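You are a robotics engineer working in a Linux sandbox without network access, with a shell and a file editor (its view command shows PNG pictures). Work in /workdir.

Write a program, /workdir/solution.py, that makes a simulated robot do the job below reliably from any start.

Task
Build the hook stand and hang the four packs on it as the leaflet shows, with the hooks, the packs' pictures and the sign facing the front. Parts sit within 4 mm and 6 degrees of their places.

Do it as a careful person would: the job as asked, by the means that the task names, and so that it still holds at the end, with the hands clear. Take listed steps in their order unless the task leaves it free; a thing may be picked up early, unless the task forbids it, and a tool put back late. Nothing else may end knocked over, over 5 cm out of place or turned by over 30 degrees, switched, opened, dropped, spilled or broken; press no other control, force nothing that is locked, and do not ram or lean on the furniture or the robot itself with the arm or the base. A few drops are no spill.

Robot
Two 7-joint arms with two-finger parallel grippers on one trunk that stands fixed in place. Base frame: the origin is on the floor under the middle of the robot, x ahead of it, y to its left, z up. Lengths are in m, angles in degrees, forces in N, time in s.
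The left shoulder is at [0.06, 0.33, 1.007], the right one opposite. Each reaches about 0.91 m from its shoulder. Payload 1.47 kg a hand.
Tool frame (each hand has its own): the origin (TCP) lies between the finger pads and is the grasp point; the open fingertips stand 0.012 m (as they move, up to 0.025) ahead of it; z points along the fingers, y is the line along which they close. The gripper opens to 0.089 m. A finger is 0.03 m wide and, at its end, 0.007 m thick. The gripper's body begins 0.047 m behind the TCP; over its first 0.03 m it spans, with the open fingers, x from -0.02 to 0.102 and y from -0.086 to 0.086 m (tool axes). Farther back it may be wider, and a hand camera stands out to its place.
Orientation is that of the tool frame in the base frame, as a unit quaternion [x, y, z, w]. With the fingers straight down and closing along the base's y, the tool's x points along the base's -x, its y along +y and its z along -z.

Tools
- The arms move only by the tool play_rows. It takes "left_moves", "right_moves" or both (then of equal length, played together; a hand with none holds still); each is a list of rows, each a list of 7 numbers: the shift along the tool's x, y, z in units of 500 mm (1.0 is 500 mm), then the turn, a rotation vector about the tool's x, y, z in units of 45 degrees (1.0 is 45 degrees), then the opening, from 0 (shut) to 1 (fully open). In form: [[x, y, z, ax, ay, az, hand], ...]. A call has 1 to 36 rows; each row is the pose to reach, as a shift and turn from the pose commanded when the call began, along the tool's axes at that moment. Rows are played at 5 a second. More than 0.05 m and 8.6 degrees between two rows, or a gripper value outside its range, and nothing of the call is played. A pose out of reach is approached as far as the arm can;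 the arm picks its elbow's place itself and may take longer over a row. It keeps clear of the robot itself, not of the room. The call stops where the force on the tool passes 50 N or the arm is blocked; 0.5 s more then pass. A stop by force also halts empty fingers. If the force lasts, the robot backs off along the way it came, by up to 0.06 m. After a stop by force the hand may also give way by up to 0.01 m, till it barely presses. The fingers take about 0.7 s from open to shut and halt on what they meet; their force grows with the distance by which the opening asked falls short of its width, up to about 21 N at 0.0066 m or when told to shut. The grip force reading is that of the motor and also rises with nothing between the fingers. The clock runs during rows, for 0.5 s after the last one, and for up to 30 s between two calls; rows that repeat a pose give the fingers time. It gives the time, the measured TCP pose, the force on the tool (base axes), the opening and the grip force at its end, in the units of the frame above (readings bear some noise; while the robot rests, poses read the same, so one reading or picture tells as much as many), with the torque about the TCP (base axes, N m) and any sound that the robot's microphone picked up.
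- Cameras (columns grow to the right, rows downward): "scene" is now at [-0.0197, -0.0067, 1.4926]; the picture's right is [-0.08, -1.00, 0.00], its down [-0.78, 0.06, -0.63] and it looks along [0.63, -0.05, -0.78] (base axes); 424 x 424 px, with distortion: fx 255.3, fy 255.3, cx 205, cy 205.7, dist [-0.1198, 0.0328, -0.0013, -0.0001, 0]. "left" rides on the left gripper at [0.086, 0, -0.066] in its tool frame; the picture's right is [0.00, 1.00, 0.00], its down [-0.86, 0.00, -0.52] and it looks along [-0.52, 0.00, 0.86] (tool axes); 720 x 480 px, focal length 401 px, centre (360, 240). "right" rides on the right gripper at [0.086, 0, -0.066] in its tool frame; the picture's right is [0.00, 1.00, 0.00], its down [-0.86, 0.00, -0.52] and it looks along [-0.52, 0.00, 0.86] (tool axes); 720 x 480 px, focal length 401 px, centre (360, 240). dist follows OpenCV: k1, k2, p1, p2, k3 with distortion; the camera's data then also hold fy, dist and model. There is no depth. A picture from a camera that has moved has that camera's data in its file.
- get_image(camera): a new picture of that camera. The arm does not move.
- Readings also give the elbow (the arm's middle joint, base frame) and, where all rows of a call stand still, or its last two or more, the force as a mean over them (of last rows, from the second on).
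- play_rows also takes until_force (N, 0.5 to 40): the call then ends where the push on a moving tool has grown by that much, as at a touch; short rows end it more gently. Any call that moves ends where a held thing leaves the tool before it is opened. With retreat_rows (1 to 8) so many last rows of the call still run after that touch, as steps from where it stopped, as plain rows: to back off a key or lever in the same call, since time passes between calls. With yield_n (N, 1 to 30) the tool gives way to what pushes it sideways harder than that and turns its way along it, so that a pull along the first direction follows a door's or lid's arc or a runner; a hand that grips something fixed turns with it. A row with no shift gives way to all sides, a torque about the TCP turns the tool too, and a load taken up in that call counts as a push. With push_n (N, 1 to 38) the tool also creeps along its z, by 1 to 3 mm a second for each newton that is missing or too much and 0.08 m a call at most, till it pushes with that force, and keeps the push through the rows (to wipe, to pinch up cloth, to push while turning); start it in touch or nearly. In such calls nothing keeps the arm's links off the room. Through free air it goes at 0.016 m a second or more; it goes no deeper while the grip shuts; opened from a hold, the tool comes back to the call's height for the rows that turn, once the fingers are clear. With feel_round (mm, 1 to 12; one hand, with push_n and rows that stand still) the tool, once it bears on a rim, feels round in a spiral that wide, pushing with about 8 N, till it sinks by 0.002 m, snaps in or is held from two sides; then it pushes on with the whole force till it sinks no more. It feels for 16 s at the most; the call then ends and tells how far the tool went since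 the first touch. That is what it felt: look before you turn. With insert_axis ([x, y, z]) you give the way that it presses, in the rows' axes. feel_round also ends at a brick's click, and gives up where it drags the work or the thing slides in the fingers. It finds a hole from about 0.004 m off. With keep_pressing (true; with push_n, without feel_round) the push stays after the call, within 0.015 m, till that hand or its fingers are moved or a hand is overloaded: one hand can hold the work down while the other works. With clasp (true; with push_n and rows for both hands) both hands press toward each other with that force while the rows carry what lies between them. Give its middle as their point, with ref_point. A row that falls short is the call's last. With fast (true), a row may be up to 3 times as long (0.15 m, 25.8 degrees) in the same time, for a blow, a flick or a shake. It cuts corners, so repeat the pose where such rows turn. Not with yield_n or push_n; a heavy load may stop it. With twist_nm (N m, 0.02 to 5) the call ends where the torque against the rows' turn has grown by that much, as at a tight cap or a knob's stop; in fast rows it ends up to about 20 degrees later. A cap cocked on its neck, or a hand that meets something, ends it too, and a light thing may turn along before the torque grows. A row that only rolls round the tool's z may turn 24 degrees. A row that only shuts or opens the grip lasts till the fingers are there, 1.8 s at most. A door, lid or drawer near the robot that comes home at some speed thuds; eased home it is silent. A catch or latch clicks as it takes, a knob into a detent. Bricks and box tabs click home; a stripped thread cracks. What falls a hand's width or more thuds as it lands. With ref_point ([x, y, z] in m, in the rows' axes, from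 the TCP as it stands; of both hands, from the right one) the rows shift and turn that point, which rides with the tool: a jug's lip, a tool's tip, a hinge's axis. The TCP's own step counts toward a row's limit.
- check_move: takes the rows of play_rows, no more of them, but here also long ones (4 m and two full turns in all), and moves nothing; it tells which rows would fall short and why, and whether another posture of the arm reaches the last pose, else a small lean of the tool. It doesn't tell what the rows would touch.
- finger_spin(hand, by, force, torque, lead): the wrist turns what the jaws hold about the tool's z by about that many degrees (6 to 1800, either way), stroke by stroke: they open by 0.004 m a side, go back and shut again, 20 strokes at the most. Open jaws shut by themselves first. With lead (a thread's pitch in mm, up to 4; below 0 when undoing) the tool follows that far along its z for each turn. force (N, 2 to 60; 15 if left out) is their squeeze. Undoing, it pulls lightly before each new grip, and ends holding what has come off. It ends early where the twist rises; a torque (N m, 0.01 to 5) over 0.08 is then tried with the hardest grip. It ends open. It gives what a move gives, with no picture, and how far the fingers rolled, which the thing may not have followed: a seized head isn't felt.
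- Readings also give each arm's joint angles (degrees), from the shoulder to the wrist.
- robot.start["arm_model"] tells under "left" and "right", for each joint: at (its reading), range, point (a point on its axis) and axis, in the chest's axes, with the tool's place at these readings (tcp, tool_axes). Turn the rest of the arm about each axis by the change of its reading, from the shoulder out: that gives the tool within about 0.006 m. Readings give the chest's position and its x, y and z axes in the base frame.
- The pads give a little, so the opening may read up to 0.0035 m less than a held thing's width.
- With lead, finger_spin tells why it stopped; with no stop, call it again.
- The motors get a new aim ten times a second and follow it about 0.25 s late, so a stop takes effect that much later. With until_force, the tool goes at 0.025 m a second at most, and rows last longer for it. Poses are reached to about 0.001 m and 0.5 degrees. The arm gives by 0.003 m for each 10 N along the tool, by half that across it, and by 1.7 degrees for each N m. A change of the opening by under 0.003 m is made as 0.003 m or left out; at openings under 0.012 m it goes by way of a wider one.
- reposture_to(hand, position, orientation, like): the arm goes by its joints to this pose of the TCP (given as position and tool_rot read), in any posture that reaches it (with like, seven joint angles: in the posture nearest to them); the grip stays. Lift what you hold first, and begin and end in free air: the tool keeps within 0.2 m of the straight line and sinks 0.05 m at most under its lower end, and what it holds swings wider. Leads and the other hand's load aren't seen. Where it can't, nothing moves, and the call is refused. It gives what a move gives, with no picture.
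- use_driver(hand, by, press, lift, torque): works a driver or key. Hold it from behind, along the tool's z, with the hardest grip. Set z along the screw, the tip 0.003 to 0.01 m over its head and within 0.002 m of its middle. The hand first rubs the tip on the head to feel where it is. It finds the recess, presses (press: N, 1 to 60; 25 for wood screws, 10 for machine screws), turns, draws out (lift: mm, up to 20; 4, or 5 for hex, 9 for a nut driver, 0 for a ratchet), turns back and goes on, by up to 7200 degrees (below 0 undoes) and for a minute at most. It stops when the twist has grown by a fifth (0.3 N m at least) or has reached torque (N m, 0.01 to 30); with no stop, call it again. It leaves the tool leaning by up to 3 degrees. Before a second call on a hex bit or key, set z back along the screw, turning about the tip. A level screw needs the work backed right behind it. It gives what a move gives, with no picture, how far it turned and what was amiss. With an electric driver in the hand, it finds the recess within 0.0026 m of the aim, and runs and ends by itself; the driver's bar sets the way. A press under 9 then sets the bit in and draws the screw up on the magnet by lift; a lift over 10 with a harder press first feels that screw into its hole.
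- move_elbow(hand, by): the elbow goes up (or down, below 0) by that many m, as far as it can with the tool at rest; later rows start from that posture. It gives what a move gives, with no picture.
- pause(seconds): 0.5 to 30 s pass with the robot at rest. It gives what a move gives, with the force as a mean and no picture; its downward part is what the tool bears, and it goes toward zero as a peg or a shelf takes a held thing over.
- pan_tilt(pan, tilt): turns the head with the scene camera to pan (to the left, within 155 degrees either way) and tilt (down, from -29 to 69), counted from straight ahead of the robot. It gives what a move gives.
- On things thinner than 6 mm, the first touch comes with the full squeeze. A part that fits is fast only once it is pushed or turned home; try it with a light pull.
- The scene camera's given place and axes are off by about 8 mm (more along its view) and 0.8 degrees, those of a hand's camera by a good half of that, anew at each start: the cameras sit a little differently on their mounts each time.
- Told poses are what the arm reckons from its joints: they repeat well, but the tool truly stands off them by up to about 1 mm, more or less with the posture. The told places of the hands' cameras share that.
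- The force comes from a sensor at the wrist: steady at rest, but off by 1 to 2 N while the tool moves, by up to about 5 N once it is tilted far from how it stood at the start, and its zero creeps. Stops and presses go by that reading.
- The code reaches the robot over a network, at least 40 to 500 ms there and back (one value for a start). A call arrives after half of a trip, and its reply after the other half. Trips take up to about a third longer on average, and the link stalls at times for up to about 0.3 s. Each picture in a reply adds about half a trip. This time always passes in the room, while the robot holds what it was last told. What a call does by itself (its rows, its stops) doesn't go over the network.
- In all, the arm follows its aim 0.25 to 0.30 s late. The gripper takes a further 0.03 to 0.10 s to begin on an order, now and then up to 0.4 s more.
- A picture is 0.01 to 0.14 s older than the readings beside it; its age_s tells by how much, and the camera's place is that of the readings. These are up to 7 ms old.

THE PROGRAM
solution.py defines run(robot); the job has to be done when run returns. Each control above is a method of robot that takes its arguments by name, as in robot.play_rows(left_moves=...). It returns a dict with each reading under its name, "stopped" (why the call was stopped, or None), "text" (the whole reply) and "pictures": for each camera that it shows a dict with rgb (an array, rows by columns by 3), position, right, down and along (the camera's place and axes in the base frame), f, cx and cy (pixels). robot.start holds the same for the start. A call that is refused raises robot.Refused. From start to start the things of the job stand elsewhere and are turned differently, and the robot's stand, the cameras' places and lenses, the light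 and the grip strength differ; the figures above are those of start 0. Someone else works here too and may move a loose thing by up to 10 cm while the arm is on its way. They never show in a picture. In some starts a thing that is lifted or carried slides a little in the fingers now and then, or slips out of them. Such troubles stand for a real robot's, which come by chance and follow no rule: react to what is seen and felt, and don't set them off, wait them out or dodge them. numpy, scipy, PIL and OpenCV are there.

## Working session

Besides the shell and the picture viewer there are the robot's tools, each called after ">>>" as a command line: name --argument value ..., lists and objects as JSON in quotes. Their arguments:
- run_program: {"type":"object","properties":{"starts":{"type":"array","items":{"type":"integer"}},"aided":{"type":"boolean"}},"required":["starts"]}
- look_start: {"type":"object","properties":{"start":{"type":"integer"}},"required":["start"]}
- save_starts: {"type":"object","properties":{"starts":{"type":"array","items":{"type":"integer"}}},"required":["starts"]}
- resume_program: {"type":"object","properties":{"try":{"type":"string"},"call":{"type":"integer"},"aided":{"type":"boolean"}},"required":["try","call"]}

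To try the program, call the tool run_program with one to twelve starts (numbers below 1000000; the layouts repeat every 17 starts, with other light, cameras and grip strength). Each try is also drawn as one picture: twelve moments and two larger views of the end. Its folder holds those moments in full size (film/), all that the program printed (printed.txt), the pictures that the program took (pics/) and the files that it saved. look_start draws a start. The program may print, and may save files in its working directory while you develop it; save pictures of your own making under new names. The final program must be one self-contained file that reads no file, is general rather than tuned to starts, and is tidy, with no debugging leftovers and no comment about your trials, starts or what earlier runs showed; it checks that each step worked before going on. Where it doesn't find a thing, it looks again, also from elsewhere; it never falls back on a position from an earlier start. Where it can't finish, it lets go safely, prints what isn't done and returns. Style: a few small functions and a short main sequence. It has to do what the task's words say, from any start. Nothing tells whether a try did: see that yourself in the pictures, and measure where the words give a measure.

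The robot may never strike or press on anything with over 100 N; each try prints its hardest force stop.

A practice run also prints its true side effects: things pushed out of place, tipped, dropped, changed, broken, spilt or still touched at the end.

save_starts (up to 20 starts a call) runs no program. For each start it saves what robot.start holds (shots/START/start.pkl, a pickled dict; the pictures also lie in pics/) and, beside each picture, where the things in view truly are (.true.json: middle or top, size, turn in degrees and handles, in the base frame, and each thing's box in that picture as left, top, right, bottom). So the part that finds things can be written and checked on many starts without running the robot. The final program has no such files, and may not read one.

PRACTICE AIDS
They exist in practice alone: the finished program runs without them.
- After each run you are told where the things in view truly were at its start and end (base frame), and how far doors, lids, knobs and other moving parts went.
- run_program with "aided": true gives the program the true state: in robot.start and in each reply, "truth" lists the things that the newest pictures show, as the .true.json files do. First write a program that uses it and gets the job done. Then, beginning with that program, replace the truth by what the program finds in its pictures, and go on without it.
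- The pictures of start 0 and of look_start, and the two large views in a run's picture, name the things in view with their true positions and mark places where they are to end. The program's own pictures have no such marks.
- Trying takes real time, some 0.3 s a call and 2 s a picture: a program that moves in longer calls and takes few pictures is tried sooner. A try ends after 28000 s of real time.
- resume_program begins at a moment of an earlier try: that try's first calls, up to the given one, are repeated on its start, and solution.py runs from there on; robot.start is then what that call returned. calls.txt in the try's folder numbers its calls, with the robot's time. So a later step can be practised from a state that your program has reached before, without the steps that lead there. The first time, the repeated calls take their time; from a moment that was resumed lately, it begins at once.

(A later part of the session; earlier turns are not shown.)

```bash
cd /workdir && cat src/3*.py src/4*.py
```

```text
# ---------------------------------------------------------------- moving

STAND_OFF = 0.055
HOPELESS = 7


def aimed(place, yaw, pitch=0):
    """A tool pose. At yaw 0 the camera is on the robot's side; pitch swings the fingers away from it."""
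    return shift(*place) @ turn('z', yaw) @ turn('y', 180 - pitch)


def lean(tools):
    """0 for fingers that point straight down, 2 for level ones."""
    return 2 * (1 + tools[..., 2, 2])


def between(start, end, step):
    """Poses on the straight way to end, about step apart."""
    length, angle = apart(start, end)
    move = inv(start) @ end
    shares = np.linspace(0, 1, min(int(max(length / step, angle / 6)) + 2, 37))[1:]
    return [start @ nudge(share * np.r_[move[:3, 3], rotvec(move)]) for share in shares]


def play(goals, **options):
    """Takes each arm through its list of tool poses; tells whether nothing stopped them."""
    robot = next(iter(goals)).robot
    reply = robot.play_rows(**{f'{arm.side}_moves': arm.rows(poses) for arm, poses in goals.items()}, **options)
    for arm, poses in goals.items():
        arm.read(reply)
        length, angle = apart(arm.tool, poses[-1])
        arm.aim = arm.tool if reply['stopped'] or length > 0.002 or angle > 1 else poses[-1]
    return not reply['stopped']


class Arm:
    def __init__(self, robot, side):
        self.robot, self.side, self.opening, self.weight = robot, side, OPEN, 0.0
        self.outward = 1 if side == 'left' else -1
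        self.rest = aimed((0.3, 0.55 * self.outward, 1.1), 180)
        start = self.read(robot.start)
        model, chest = start['arm_model'][side], pose(np.transpose(start['chest axes']), start['chest position'])
        self.first_joints, self.aim = np.radians(model['at']), self.tool
        self.first_tool = chest @ pose(Rotation.from_matrix(np.transpose(model['tool_axes'])).as_matrix(), model['tcp'])
        self.points, self.axes = apply(chest, np.array(model['point'])), model['axis'] @ chest[:3, :3].T
        self.axes /= norm(self.axes, axis=1, keepdims=True)
        self.low, self.high = np.radians(model['range']).T + [[0.1], [-0.1]]
        self.low[3] = np.radians(30)
        self.told_mount = self.mount = inv(self.tool) @ camera_pose(start['pictures'][side])

    def read(self, reply):
        own = {key[len(self.side) + 1:]: value for key, value in reply.items() if key.startswith(self.side)}
        self.tool = pose(Rotation.from_quat(own['tool_rot']).as_matrix(), own['position'])
        self.joints, self.width = np.radians(own['joint angles']), own['grip_width']
        return reply

    def is_at(self, goal):
        return np.less(apart(self.tool, goal), (0.005, 2)).all()

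    def forward(self, joints):
        """The tool's pose, and a point and the axis of each joint."""
        rotation, place = np.eye(3), np.zeros(3)
        points, axes = np.empty((7, 3)), np.empty((7, 3))
        for k, angle in enumerate(joints - self.first_joints):
            points[k], axes[k] = rotation @ self.points[k] + place, rotation @ self.axes[k]
            rotation = rotation @ cv2.Rodrigues(self.axes[k] * angle)[0]
            place = points[k] - rotation @ self.points[k]
        return pose(rotation, place) @ self.first_tool, points, axes

    def upright(self, goal):
        """Rough joint angles for a tool pose, with the elbow up."""
        joints = np.radians([0.0, 0, 0, 90, 0, 70, 0])
        wrists = np.array([apply(goal, np.array([0, 0, -0.25])), self.forward(joints)[1][4]]) - self.points[0]
        joints[0] = -np.diff(np.arctan2(wrists[:, 1], wrists[:, 0]))[0] * self.axes[0, 2]
        tool, _, axes = self.forward(joints)
        rest = inv(tool) @ goal
        joints[6] = np.arctan2(rest[1, 0] - rest[0, 1], rest[0, 0] + rest[1, 1]) * (axes[6] @ tool[:3, 2])
        return joints

    def solve(self, goal, joints=None):
        """Joint angles for a tool pose, away from their limits; None if it is out of reach."""
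        if norm(apply(goal, np.array([0, 0, -0.25])) - self.points[0]) > 0.72:
            return None
        joints = self.upright(goal) if joints is None else joints
        for step in range(40):
            tool, points, axes = self.forward(joints)
            miss = np.r_[goal[:3, 3] - tool[:3, 3], 0.3 * cv2.Rodrigues(goal[:3, :3] @ tool[:3, :3].T)[0].ravel()]
            if step > 12 and norm(miss) < 0.3 * MM:
                return joints
            slopes = np.c_[np.cross(axes, tool[:3, 3] - points), 0.3 * axes]
            pull = (np.clip(joints, self.low + 0.2, self.high - 0.2) - joints) * (np.arange(7) != 3)
            weights = 25.0 * (pull != 0)
            pull[2], weights[2] = -joints[2], 1
            weights *= 1e-3 if step < 12 else 1e-5
            damping = np.diag(weights + 1e-5 + 0.3 * miss @ miss)
            change = np.linalg.solve(slopes @ slopes.T + damping, slopes @ miss + weights * pull)
            joints = np.clip(joints + change, self.low, self.high)
        return None

    def strain(self, tools):
        """How awkward tool poses are: leaning, stretched out, or with the wrist rolled near its stop."""
        reach = tools[..., :3, 3] - 0.25 * tools[..., :3, 2] - self.points[0]
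        rolled = -(tools[..., :2, 0] * reach[..., :2]).sum(-1) / norm(reach[..., :2], axis=-1)
        stretch = np.interp(norm(reach, axis=-1), (0.15, 0.3, 0.62, 0.68, 0.7, 0.72), (1, 0, 0, 0.3, 0.8, HOPELESS))
        return lean(tools) + stretch + 2 * np.maximum(rolled - 0.8, 0)

    def is_plain(self, joints):
        """Whether a swing to the posture neither bulges nor dips so far that the robot picks a way of its own."""
        way = np.array([self.forward(posture)[0][:3, 3] for posture in np.linspace(self.joints, joints, 17)])
        bulge = norm(way - np.linspace(way[0], way[-1], len(way)), axis=1).max()
        return bulge < 0.12 and way[:, 2].min() > way[[0, -1], 2].min() - 0.025

    def swing(self, joints, splits=4):
        """Goes to a posture by the joints, in shorter swings if the whole one is not plain or is refused."""
        goal, reply = self.forward(joints)[0], None
        if self.is_plain(joints):
            with suppress(self.robot.Refused):
                reply = self.read(self.robot.reposture_to(
                    hand=self.side, position=goal[:3, 3].tolist(), like=np.degrees(joints).tolist(),
                    orientation=Rotation.from_matrix(goal[:3, :3]).as_quat().tolist()))
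        if reply:
            self.aim = self.tool if reply['stopped'] else goal
            if reply['stopped']:
                raise Trouble(f'the {self.side} arm was {reply["stopped"]}')
        elif splits:
            for posture in ((self.joints + joints) / 2, joints):
                self.swing(posture, splits - 1)
        else:
            raise Trouble(f'the {self.side} arm does not get there')

    def rows(self, goals):
        moves = [inv(self.aim) @ goal for goal in goals]
        return np.array([[*move[:3, 3] / 0.5, *np.degrees(rotvec(move)) / 45, self.opening / OPEN]
                         for move in moves]).tolist()

    def slide(self, goal, step=0.015, **options):
        """Goes to a tool pose along a straight line; tells whether nothing stopped it."""
        return play({self: between(self.aim, goal, step)}, **options)

    def back_off(self):
        self.slide(self.aim @ shift(z=-STAND_OFF))

    def grip(self, opening):
        self.opening = float(np.clip(opening, 0, OPEN))
        play({self: [self.aim] * 3})

    def weigh(self):
        """Comes to rest; gives how much more the hand bears than at the last rest (N)."""
        before, self.weight = self.weight, -self.read(self.robot.pause(seconds=0.5))[f'{self.side}_wrist_force'][2]
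        return self.weight - before

    def look(self, parts):
        self.weigh()
        view = View(self, self.robot.get_image(camera=self.side)['pictures'][self.side], parts)
        self.tool = view.tool
        return view


FOREARM = as_boxes([(-60, 360, -95, 95, -60, 60)])
WRIST = as_boxes([(-55, 55, -55, 55, -300, -190)])
LEVERS = np.array([0.7, 0.6, 0.5, 0.4, 0.3, 0.3, 0.2])
NOTHING = np.zeros((0, 3))
SPARE = 0.014
TIGHT = 0.0015

Plan = namedtuple('Plan', 'cost arm grasp seat twin')


def gap(boxes, frame, points=NOTHING):
    """How far the boxes, placed at frame, are from the points and the table, up to 5 cm."""
    local = apply(inv(frame), points)
    for axis in (2, 1, 0):
        local = local[(local[:, axis] > boxes[:, axis].min() - 0.05) & (local[:, axis] < boxes[:, axis].max() + 0.05)]
    lowest = (boxes * frame[2, :3, None]).min(2).sum(1).min() + frame[2, 3]
    return min(lowest - TABLE, box_distance(boxes, local).min(initial=0.05))


def hand_fits(tools, width, points=NOTHING):
    """Whether the hand, shut or just open, can come along these tool poses to the last one, and leave it backward."""
    opened, last = hand_boxes(width + SPARE), tools[-1]
    return (last[2, 2] < 0.1 and gap(hand_boxes(width), last) > TIGHT
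            and all(gap(opened, tool, points) > TIGHT for tool in (*tools[::-1], last @ shift(z=-STAND_OFF / 2)))
            and gap(opened, last @ shift(z=-STAND_OFF), points) > 0.008)


def limb(arm, joints):
    """The boxes of the wrist and the forearm, so posed, each set with its frame."""
    tool, places, axes = arm.forward(joints)
    along = axes[4] * arm.outward
    return [(WRIST, tool), (FOREARM, pose(np.c_[along, axes[5], np.cross(along, axes[5])], places[4]))]


def halo(arm, joints):
    """Points round the hand and the arm, so posed, with room to spare."""
    (_, tool), _ = links = limb(arm, joints)
    return np.vstack([apply(frame, box_skin(box + (-0.04, 0.04), 0.025))
                      for boxes, frame in [(hand_boxes(arm.width), tool), *links] for box in boxes])


def can_work(arm, tools, width, points):
    """Whether the hand and the arm fit along these tool poses and reach them in one posture."""
    if not hand_fits(tools, width, points):
        return False
    joints = None
    for tool in (tools[-1] @ shift(z=-STAND_OFF), *tools):
        before, joints = joints, arm.solve(tool)
        if joints is None or (before is not None and abs(joints - before).max() > 0.8):
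            return False
        if min(gap(boxes, frame, points) for boxes, frame in limb(arm, joints)) < 0.012:
            return False
    return True


class Bench:
    """The arms and the things, and how an arm gets about among them."""

    def __init__(self, robot):
        self.arms = Arm(robot, 'left'), Arm(robot, 'right')
        self.leaflet, self.base, self.board = Part('leaflet', LEAFLET), Part('base', BASE), Part('board', BOARD)
        self.bar, self.sign = Part('cross bar', BAR), Part('sign', SIGN)
        self.posts = [Part(f'post {k + 1}', POST) for k in range(2)]
        self.hooks = [Part(f'hook {k + 1}', HOOK) for k in range(4)]
        self.packs = [Part(f'{colour} pack', pack_shape(colour)) for colour in PACKS]
        self.todo = [*self.posts, self.bar, *self.hooks, *self.packs, self.sign]
        self.parts = [self.base, self.board, *self.todo, self.leaflet]
        self.just_located = False

    def other(self, arm):
        return self.arms[arm is self.arms[0]]

    def load(self, arm):
        return [part for part in self.parts if part.holder is arm]

    def stand(self):
        """The base and what it bears."""
        return [part for part in self.parts if self.base in (part, part.support)]

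    def nearer(self, point):
        """The free arm that is nearer to the point."""
        return min(self.arms, key=lambda arm: norm(arm.points[0] - point) + 9 * len(self.load(arm)))

    def skins(self, *but):
        """Points on all things but these."""
        return np.vstack([NOTHING] + [apply(part.world, part.shape.skin) for part in self.parts
                                      if part.pose is not None and part not in but])

    def obstacles(self, arm):
        other = self.other(arm)
        return np.vstack([self.skins(*self.load(arm)), halo(other, other.joints)])

    def room(self, arm, joints, points):
        """How far the arm, so posed, and its load are from the points and the table."""
        (_, tool), _ = links = limb(arm, joints)
        loads = [(part.shape.boxes, tool @ part.pose) for part in self.load(arm)]
        return min(gap(boxes, frame, points) for boxes, frame in [(hand_boxes(arm.width), tool), *links, *loads])

    def is_clear(self, arm, points, margin, start, end):
        """Whether a swing keeps the margin from the points, or is nearer only while it leaves or nears a tight end."""
        length = abs(end - start) @ LEVERS + 1e-6
        first, last = (self.room(arm, joints, points) - 0.003 for joints in (start, end))
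        done = 0
        while done < length:
            room = self.room(arm, start + (end - start) * done / length, points)
            if room < min(margin, first + 0.05 * done, last + 0.05 * (length - done)):
                return False
            done += max(room, 0.008)
        return True

    def route(self, arm, joints):
        """Postures that lead to the given one. Ways grow up and back from both ends till two can be joined."""
        points, random = self.obstacles(arm), np.random.default_rng(0)
        outs, ins = [[arm.joints]], [[joints]]
        for count in range(300):
            margin = np.interp(count, (40, 150), (0.025, 0.012))
            is_clear = partial(self.is_clear, arm, points, margin)
            if is_clear(outs[-1][-1], ins[-1][-1]):
                path = outs[-1] + ins[-1][::-1]
                for k in range(len(path) - 2, 0, -1):
                    if is_clear(path[k - 1], path[k + 1]):
                        del path[k]
                return path[1:]
            for ways in (outs, ins):
                tools = np.array([arm.forward(way[-1])[0] for way in ways])
                toward = random.normal(tools[0, :3, 3] + (-0.05, 0, 0.25), min(0.02 * count, 0.3)) - tools[:, :3, 3]
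                k = norm(toward, axis=1).argmin()
                via = arm.solve(shift(*0.05 * toward[k] / norm(toward[k])) @ tools[k], ways[k][-1])
                least = min(0.6 * margin, self.room(arm, ways[k][-1], points) + MM)
                if via is not None and self.room(arm, via, points) > least and is_clear(ways[k][-1], via):
                    ways.append(ways[k] + [via])
        raise Trouble(f'the {arm.side} arm has no clear way')

    def go(self, arm, goal):
        joints = arm.solve(goal)
        if joints is None:
            raise Trouble(f'the {arm.side} arm does not reach')
        if not arm.is_at(goal):
            for posture in self.route(arm, joints):
                arm.swing(posture)

    def park(self, arm):
        self.go(arm, arm.rest)

    def make_way(self, arm):
        if not self.load(self.other(arm)):
            self.park(self.other(arm))

    def travel(self, arm, goal):
        self.make_way(arm)
        self.go(arm, goal)

    def on_table(self, points, margin=0.03):
        """Which points are within the table, which stands in front of the leaflet."""
        local = apply(inv(self.leaflet.pose), points)
        return (abs(local[..., 0]) < 0.69 - margin) & (abs(local[..., 1] + 0.255) < 0.355 - margin)

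    def plan(self, part, seats):
        """The handiest way to carry the part to one of the seats, which are all level alike; None if there is none."""
        start, points = part.world, self.skins(part)
        arms = [part.holder] if part.holder else self.arms
        grasps = [part.grasp._replace(tool=inv(part.pose))] if part.holder else [
            grasp for grasp in part.shape.grasps if (grasp.is_square or not part.support)
            and hand_fits([start @ grasp.entry], grasp.width)]
        grasps = list(filter(seats[0].admits, grasps))
        if not grasps:
            return None
        tools, entries, _, costs, _ = map(np.array, zip(*grasps))
        goals = list(product(seats, part.shape.twins))
        picks, puts = start @ entries, np.array([seat.at(0) @ twin @ tools for seat, twin in goals])
        hovers = np.array([seat.at(seat.hover) @ twin @ tools for seat, twin in goals])
        costs = costs + [[seat.cost] for seat, _ in goals] - 0.04 * (picks[..., :3, 0] * puts[..., :3, 0]).sum(-1)
        totals = np.array([costs + arm.strain(picks) * (not part.holder)
                           + np.maximum(arm.strain(hovers), arm.strain(puts)) for arm in arms])

        @lru_cache(maxsize=None)
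        def can_pick(a, g):
            return part.holder or can_work(arms[a], [part.freed @ entries[g], picks[g]], grasps[g].width, points)

        for _ in range(4000):
            a, s, g = np.unravel_index(totals.argmin(), totals.shape)
            if totals[a, s, g] > HOPELESS:
                break
            if not can_pick(a, g):
                totals[a, :, g] = np.inf
            elif can_work(arms[a], [hovers[s, g], puts[s, g]], grasps[g].width - 0.004, points):
                return Plan(totals[a, s, g], arms[a], grasps[g], *goals[s])
            totals[a, s, g] = np.inf
        return None

    def inspect(self, arm, point, distance, suits=lambda sight: True):
        """A picture of the point from the handiest line of sight that suits; None if the camera gets to none."""
        self.make_way(arm)
        points, options = self.obstacles(arm), []
        aim = apply(arm.mount, distance * np.array([0, -0.1, 1]))
        for yaw, pitch in product(range(0, 360, 20), (-20, 0, 20, 40)):
            tool = aimed(point, yaw, pitch) @ shift(*-aim)
            if suits((point - (tool @ arm.mount)[:3, 3]) / distance):
                options.append((arm.strain(tool) + 0.002 * apart(tool, arm.tool)[1], tool))
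        for _, tool in sorted(options, key=lambda option: option[0]):
            joints = arm.solve(tool)
            if joints is not None and self.room(arm, joints, points) > 0.025:
                self.travel(arm, tool)
                return arm.look(self.parts)
        return None

    def look_about(self, arm, point, distance, steep=0.0):
        """Pictures of the point, each from another side."""
        sights = []
        while view := self.inspect(arm, point, distance, lambda sight: sight[2] < -steep and all(
                norm(sight - before) > 0.6 for before in sights)):
            sights.append((point - view.camera[:3, 3]) / distance)
            yield view
```

```bash
cd /workdir && cat src/5*.py src/7*.py
```

```text
# ---------------------------------------------------------------- finding the things

SEEN, SURE = 0.45, 0.6
LOOKOUTS = (((0.40, 0.22, 1.12), 10, 0), ((0.50, 0.04, 1.05), 90, 0),
            ((0.64, 0.12, 1.05), 180, -25), ((0.55, 0.25, 1.05), -90, 0))


def look_round(bench, arm, aside=0.0):
    """Pictures from above all things, on the arm's side of the table."""
    views = []
    for (x, y, z), yaw, pitch in LOOKOUTS:
        bench.travel(arm, aimed((x, (y + aside) * arm.outward, z), yaw * arm.outward, pitch))
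        views.append(arm.look(bench.parts))
    return views


def find_upright(part, views, together=True):
    """Searches the pictures for a thing that stands on the table, those with most of its colour first."""
    best = 0, None
    for view in sorted(views, key=lambda view: -view.colours[int(part.shape.spots[0, 6])].sum()):
        others = [other for other in views if together and other is not view]
        score = search(part, [*others, view], [shift(z=TABLE)], around((0.62, 0), (0.35, 0.75)))
        best = max(best, (score, part.pose), key=lambda found: found[0])
        if score > SURE:
            break
    part.pose = best[1]
    return best[0] > SEEN


def sight_pads(arm, views):
    """Finds how the camera sits on the hand from where it sees the pads; gives the slack for later fits."""
    pads, found = Part('pads', PADS, np.eye(4), arm), []
    slack = {pads: FIXED, arm: MOUNTED}
    for offset in product((0, 0.008, -0.008), repeat=3):
        arm.mount = arm.told_mount @ shift(*offset)
        fit(slack, views, FAR)
        unlikely = np.dot(apart(arm.mount, arm.told_mount), (3, 0.1))
        found.append((agreement(pads, views, len(views)) - unlikely, arm.mount))
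    arm.mount = best_first(found)[0][1]
    return slack


def survey(bench):
    """Finds all things, and how each camera sits on its hand."""
    views, slack = [], {}
    for arm in bench.arms:
        views += look_round(bench, arm)
        arm.grey = np.median(views[-2].image[:300], axis=(0, 1))
        slack.update(sight_pads(arm, views[-4:]))
    for part in (bench.base, bench.board, bench.sign, bench.bar, *bench.packs):
        if not find_upright(part, views, part is not bench.base):
            views += [view for arm in bench.arms for view in look_round(bench, arm, 0.2)]
            if not find_upright(part, views[-8:], False):
                raise Lost(f'the {part.name} is not to be seen')
        slack[part] = ON_TABLE
        fit(slack, views, FAR if part is bench.base else NEAR)
    fit({**slack, **dict.fromkeys(views, SWAYING)}, views, MEDIUM)
    for part in (bench.sign, *bench.packs):
        best_fit(part, views, UNMOVED, [part.pose, part.pose @ turn('z', 180)])
    stock = [shift(x, 0.06, 0.012) for x in (0.045, -0.045)] \
        + [shift(x, -0.015, 0.05) @ SAG for x in (0.072, 0.024, -0.024, -0.072)]
    for part, place in zip(bench.posts + bench.hooks, stock):
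        part.pose, part.support = place, bench.board


def find_leaflet(bench, arm):
    for y in (-0.1, 0.1, -0.3):
        bench.travel(arm, aimed((0.52, y, 1.08), 5, 40))
        view = arm.look(bench.parts)
        if search(bench.leaflet, [view], [shift(z=TABLE) @ turn('z', -90)], around((0.95, y), (0.25, 0.4)), 12) > 0.5:
            return view
        bench.leaflet.pose = None
    raise Lost('the leaflet is not to be seen')


def read_leaflet(bench):
    """The packs from left to right, as the leaflet's view from above shows them."""
    arm, leaflet = bench.arms[1], bench.leaflet
    first = find_leaflet(bench, arm)
    marks = MM * np.array([[on_leaflet(152.5 + 0.3 * seat + right, up)
                            for right, up in product(range(-7, 8), range(-92, -81))] for seat in SEATS])
    for distance in (0.3, 0.38):
        aim = apply(arm.mount, np.array([0, 0, distance]))
        bench.travel(arm, aimed(apply(leaflet.pose, marks.mean((0, 1))), 5, 35) @ shift(*-aim))
        view = arm.look(bench.parts)
        fit({leaflet: ON_TABLE}, [first, view], (12, 8, 5, 3))
        rows, columns, _ = view.lookup(apply(view.carrier(leaflet) @ leaflet.pose, marks))
        shares = np.array([view.colours[int(pack.shape.spots[0, 6]), rows, columns].mean(1) for pack in bench.packs])
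        order = max(permutations(range(4)), key=lambda order: shares[order, range(4)].sum())
        if (shares[order, range(4)] > 0.05).sum() >= 3:
            return [bench.packs[k] for k in order]
    raise Trouble('the leaflet cannot be read')


def refit(part, views):
    """Brings the pose of a part at rest up to date; tells whether the pictures show it there.

    A larger correction has to be borne out by a good share of its edges.
    """
    before = part.pose
    tight, loose = (SEATED, SEATED) if part.support else (UNMOVED, FALLEN if part.holder else ON_TABLE)
    best = 0, before
    for slack, radii, share, enough in (tight, NEAR, 0, SEEN), (loose, NEAR, 0.12, SURE), (loose, FAR, 0.12, SURE):
        if views and best[0] < 0.8:
            part.pose = before
            fit({part: slack}, views, radii)
            if (score := agreement(part, views, share)) > max(enough, best[0] + 0.1):
                best = score, part.pose
    part.pose = best[1]
    return best[0] > 0


def slips(part, directions):
    """Poses of a held part: as it was gripped, slid on between the pads in one of the directions, or turned."""
    slides = [shift(*way * direction @ part.holder.tool[:3, :3] * (1, 0, 1))
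              for way, direction in product(np.arange(0, 0.03, 0.002), directions)]
    turns = [nudge(np.radians([0, 0, 0, 0, angle, 0]), about) for angle in (2, -2, 4, -4, 7, -7, 10, -10, 14, -14)
             for about in (pivot(part), apply(part.pose, part.shape.middle))]
    return [inv(part.grasp.tool), *(slides + turns) @ part.pose]


def track(part, views, directions):
    """Brings the pose of a held part up to date, taking a slip only on good evidence; tells whether it is seen."""
    before = part.pose
    share = 0.8 * sum(len(view.model_edges(part, view.parts)[0]) for view in views) / len(part.shape.edges)
    best = best_fit(part, views, GRIPPED if views[0].arm is part.holder else SLID, [before]), part.pose
    if best[0] < 0.85:
        best = max(best, (best_fit(part, views, SLID, [before], share), part.pose), key=itemgetter(0))
    while best[0] < 0.85 and (score := best_fit(part, views, SLID, slips(part, directions), share)) > best[0] + 0.1:
        best = score, part.pose
    part.pose = best[1] if best[0] > SEEN else before
    return best[0] > SEEN


def close_views(bench, part, count=2):
    """Pictures of the part from different sides, as near as the camera gets."""
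    views = chain.from_iterable(bench.look_about(bench.nearer(part.middle), part.middle, off + 0.6 * part.shape.size)
                                for off in (0.15, 0.25))
    return [aligned(view, [other for other in others(part, view) if not other.holder and other.support is not part])
            for view in islice(views, count)]


def check_perch(bench, hook, views):
    """Sees whether the hook has landed on a rib, with more pictures unless the given ones rule it out."""
    seated = hook.pose
    in_doubt = agreement(hook, views) < best_fit(hook, views, SEATED, seated @ PERCHES) + 0.05
    hook.pose = seated
    if in_doubt:
        best_fit(hook, views + close_views(bench, hook), SEATED, [seated, *seated @ PERCHES])


def look_closely(bench, part, expected=()):
    """How well near pictures show the part at one of the expected poses, or lying about where it is thought to be.

    Bare metal has no colour to tell it from other things' edges, so it counts less where it is not expected.
    """
    views = close_views(bench, part)
    if not views:
        return 0
    near, lies = part.middle, part.shape.lies
    found = [(best_fit(part, views, FALLEN if len(lies) > 1 else ON_TABLE, expected or [part.pose], 0.5), part.pose)]
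    if found[0][0] < 0.8 and near[2] < TABLE + 0.12:
        found.append((search(part, views[::-1], lies, around(near, 0.03 + part.shape.size / 2)), part.pose))
    score, part.pose = max(found, key=itemgetter(0))
    if len(lies) > 1 and not any(np.less(part.misfit(where), (0.008, 12)).all() for where in expected):
        if 0.3 < score < 0.8 and (score := rock(part, views, 0.66)) > 0.55:
            score = rock(part, close_views(bench, part, 4) or views, 1)
        score -= 0.17 * (part.shape in (POST, HOOK))
    for borne in bench.parts:
        if borne.support is part and score > SEEN:
            refit(borne, views)
    return score


def wide_views(bench, near):
    """Pictures of the table round a place, each thrice over, and then of all of it."""
    arm = bench.nearer(near)
    for view in islice(bench.look_about(arm, np.array([*near[:2], TABLE]), 0.42, 0.8), 2):
        yield from [view] * 3
    for arm, aside in product((arm, bench.other(arm)), (0, 0.2)):
        yield from look_round(bench, arm, aside)


def locate(bench, part):
    """Finds the part again: about where it was or just below, else nearby, else anywhere on the table."""
    def untried(places):
        return bench.on_table(places, 0) & (sum(around(place, 0.05)(places) for place in tried[-3:]) == 0)

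    before, support, near, tried = part.world, part.support, part.middle, []
    height = apply(before, part.shape.skin)[:, 2].min() - TABLE
    starts = [shift(z=-fall) @ before for fall in np.arange(0, np.clip(height, MM, 0.08), 0.003)]
    if support:
        starts += between(before @ inv(part.freed) @ before, part.freed, 0.003)
    if support and part.shape is HOOK:
        starts += list(before @ PERCHES)
    for arm in bench.arms:
        if not bench.load(arm):
            arm.grip(OPEN)
    part.settle(before)
    best = look_closely(bench, part, starts), part.pose
    views, second_looks = wide_views(bench, near), 2
    while best[0] < SURE and second_looks and (view := next(views, None)):
        second_looks -= best[0] > SEEN
        if search(part, [view], part.shape.lies, untried) > 0.35:
            tried.append(apply(part.pose, part.shape.spots[0, :3]))
            if (score := look_closely(bench, part)) > max(best[0] + 0.05 * (best[0] > SEEN), SEEN):
                best = score, part.pose
    part.pose = best[1]
    if best[0] < SEEN:
        part.settle(before, support)
        raise Lost(f'the {part.name} is not to be seen')


# ---------------------------------------------------------------- bringing the base within reach

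def heading(direction):
    return turn('z', np.degrees(np.arctan2(direction[1], direction[0])))


def towed(start, x, goal):
    """The base's poses while its socket at x is drawn straight to the goal and its other end trails."""
    socket, tail = np.array([x, 0.03, 0]), np.array([-x, 0, 0])
    way = [start]
    for point in np.linspace(apply(start, socket), (*goal[:2], TABLE), 9)[1:]:
        way.append(shift(*point) @ heading(point - apply(way[-1], tail)) @ heading(socket - tail).T @ shift(*-socket))
    return way


def outer_reaches(bench):
    """For the stand's outer posts, hooks and packs: each arm's cost of fetching it, and the choice of tool poses."""
    reaches = []
    for part, x, y, z, handover in ((bench.posts[0], 135, 30, 60, 3), (bench.hooks[0], 99, 30, 220, 3),
                                    (bench.packs[0], 99, -55, 90, 0.7)):
        fetches = [(arm, handover * (arm is not bench.nearer(part.middle))) for arm in bench.arms]
        tools = [grasp.tool for grasp in part.shape.grasps
                 if not grasp.cost and not (part.shape.hangs and grasp.tool[1, 2] < -0.1)]
        reaches += [(fetches, shift(side * x * MM, y * MM, z * MM) @ tools) for side in (1, -1)]
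    return reaches


def remoteness(reaches, where):
    """How hard it is to build on the base there, or a little farther off."""
    return sum(min(cost + arm.strain(shift(x=0.02) @ where @ tools).min() for arm, cost in fetches) ** 2
               for fetches, tools in reaches)


def tow_grasp(bench, x, way, points):
    options = [(arm.strain(way[0] @ grasp.tool) + arm.strain(way[-1] @ grasp.tool), arm, grasp)
               for arm, grasp in product(bench.arms, BASE.grasps)
               if grasp.tool[0, 3] * x > 0 and grasp.tool[2, 2] < -0.6 and not grasp.cost]
    for _, arm, grasp in sorted(options, key=itemgetter(0))[:12]:
        if all(can_work(arm, way[::step] @ grasp.tool, grasp.width, points) for step in (2, -2)):
            return arm, grasp
    return None


def tow_plans(start):
    """Ways to walk the base to other places by one socket after the other; each leg is a socket's x and a way."""
    for back, aside, yaw, x in product(np.arange(0, 0.26, 0.03), np.arange(-0.12, 0.13, 0.04),
                                       (0, 20, -20, 40, -40), (0.135, -0.135)):
        goal = shift(-back, aside) @ start @ turn('z', yaw)
        first, second = apply(goal, np.array([(x, 0.03, 0), (-x, 0.03, 0)]))
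        halfway = (first + apply(start, np.array([x, 0.03, 0]))) / 2
        for targets in ([first], [first, second], [halfway, second, first]):
            legs = []
            for socket, target in zip((x, -x, x), targets):
                legs.append((socket, towed(legs[-1][1][-1] if legs else start, socket, target)))
            yield legs


def in_the_way(part, legs, margin):
    points = apply(part.pose, part.shape.skin[::5]) * (1, 1, 0) + (0, 0, TABLE)
    gaps = [box_distance(BASE.boxes[:1], apply(inv(where), points)).min() for _, way in legs for where in way[::2]]
    return min(gaps) < min(0.02, gaps[0] - 0.003) or gaps[-1] < margin


def plan_towing(bench):
    """The legs that bring the base within reach with least ado, and the things to be set aside for them."""
    reaches = outer_reaches(bench)
    best = remoteness(reaches, bench.base.pose) - 0.3, [], []
    plans = [(remoteness(reaches, legs[-1][1][-1]) + sum(0.15 + apart(way[0], way[-1])[0] for _, way in legs), legs)
             for legs in (tow_plans(bench.base.pose) if best[0] > 0.2 else ())]
    for cost, legs in sorted(plans, key=itemgetter(0)):
        if cost >= best[0]:
            break
        if bench.on_table(apply(legs[-1][1][-1], BASE.skin)).all() and not in_the_way(bench.board, legs, 0.03):
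            things = [part for part in (bench.sign, bench.bar, *bench.packs) if in_the_way(part, legs, 0.04)]
            points = bench.skins(bench.base, *things)
            if cost + 0.4 * len(things) < best[0] and all(tow_grasp(bench, *leg, points) for leg in legs):
                best = cost + 0.4 * len(things), legs, things
    return best[1:]


def tow(bench, x, goal):
    base = bench.base
    hold = tow_grasp(bench, x, towed(base.pose, x, goal), bench.skins(base))
    if not hold:
        raise Trouble('no hand gets at the socket')
    arm, grasp = hold
    reach_for(bench, arm, base, grasp)
    held = inv(base.pose) @ arm.aim
    way = towed(base.pose, x, goal) @ held
    play({arm: [tool for a, b in zip(way, way[1:]) for tool in between(a, b, 0.01)][:36]}, until_force=25)
    reached = arm.tool @ inv(held)
    base.pose = shift(*reached[:2, 3], TABLE) @ heading(reached[:3, 0])
    let_go(arm, base)
    locate(bench, base)


def set_aside(bench, part, legs):
    swept = [apply(where, BASE.skin) for _, way in legs for where in way[::2]]

    def attempt(_):
        if part.holder or in_the_way(part, legs, 0.03):
            carry(bench, part, relay(bench, part, on_table(legs[-1][1][-1] @ shift(0, 0.03, 0.2)), swept))
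        return not in_the_way(part, legs, 0.03)

    persist(bench, part, attempt)


def bring_base(bench):
    """Draws the base nearer if the arms could not build on it where it is."""
    def attempt(count):
        legs, things = plan_towing(bench)
        for part in things:
            set_aside(bench, part, legs)
        for x, way in legs:
            tow(bench, x, apply(way[-1], np.array([x, 0.03, 0])))
        return not legs or count > 2

    persist(bench, bench.base, attempt)


# ---------------------------------------------------------------- the job

# Posts and sleeves are drawn forward (mm) as they sink: with no play left behind them, the packs tip them less.
def in_socket(bench, x, drawn=0.7):
    return Seat(lambda: bench.base.pose @ shift(x, 0.03 - drawn * MM, 0.008), (0, drawn, 42), [bench.base], engaged=25)


def on_pins(bench, height, drawn):
    def where():
        a, b = sorted((apply(post.pose, np.array([0, 0, 0.2])) for post in bench.posts), key=itemgetter(0))
        return bench.base.pose @ shift(*(a + b)[:2] / 2, height * MM) @ heading(b - a) @ shift(y=-drawn * MM)
    return Seat(where, (0, drawn, 210 - height), bench.posts, hover=35, sag=shift(y=(drawn - 0.7) * MM))


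def on_bar(bench, x):
    def where():
        bar = max(bench.bar.pose @ BAR.twins, key=lambda bar: bar[0, 0])
        return bench.base.pose @ shift(*apply(bar, np.array([x, 0, 21]) * MM)) @ heading(bar[:3, 0])
    return Seat(where, (0, 0, 20), [bench.base, bench.bar], sag=SAG, leeway=1.45)


def on_hook(bench, hook):
    def where():
        x, _, z = apply(hook.pose, ROD.mean(0) * MM)
        return bench.base.pose @ shift(x, -0.007, z - 0.088)
    return Seat(where, (0, -33, 1.3), [bench.base, hook], raised=3.5, press=-1)


def build(bench, parts, seats):
    """One step of the leaflet: each part to its seat, the handiest first."""
    todo = dict(zip(parts, seats))
    while todo:
        plans = {part: bench.plan(part, [seat]) for part, seat in todo.items()}
        part = min(plans, key=lambda part: plans[part].cost if plans[part] else np.inf)
        place(bench, part, todo.pop(part))
        bench.todo.remove(part)


def set_down(bench, part):
    """Lowers a held part onto a free place, however it sits in the fingers, and lets go."""
    arm = part.holder
    rest = max(part.shape.rests, key=lambda rest: rest[2, :3] @ part.world[2, :3])
    places, clear = free_places(bench, part, rest, ())
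    tools = shift(z=0.06) @ places @ inv(part.pose)
    bench.travel(arm, tools[np.argmin(arm.strain(tools) - 20 * np.minimum(clear, 0.12))])
    arm.slide(shift(z=-0.08) @ arm.aim, step=0.003, until_force=4)
    let_go(arm, part)


def stand_clear(bench):
    """Sets down whatever is still held and takes the hands away."""
    steps = [partial(set_down, bench, part) for part in bench.parts if part.holder]
    for step in steps + [partial(bench.park, arm) for arm in bench.arms]:
        try:
            step()
        except Trouble as trouble:
            print(f'The hands may not be clear: {trouble}.')


def run(robot):
    bench = Bench(robot)
    try:
        survey(bench)
        packs = read_leaflet(bench)
        bring_base(bench)
        build(bench, bench.posts, [in_socket(bench, x) for x in (0.135, -0.135)])
        build(bench, [bench.bar], [on_pins(bench, 168, drawn=2.2)])
        build(bench, bench.hooks, [on_bar(bench, x) for x in SEATS])
        build(bench, packs, [on_hook(bench, hook) for hook in bench.hooks])
        build(bench, [bench.sign], [on_pins(bench, 190, drawn=0.3)])
    except (Trouble, Lost, robot.Refused) as trouble:
        print(f'Stopped: {trouble}. Not done: {", ".join(part.name for part in bench.todo)}.')
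    stand_clear(bench)
```

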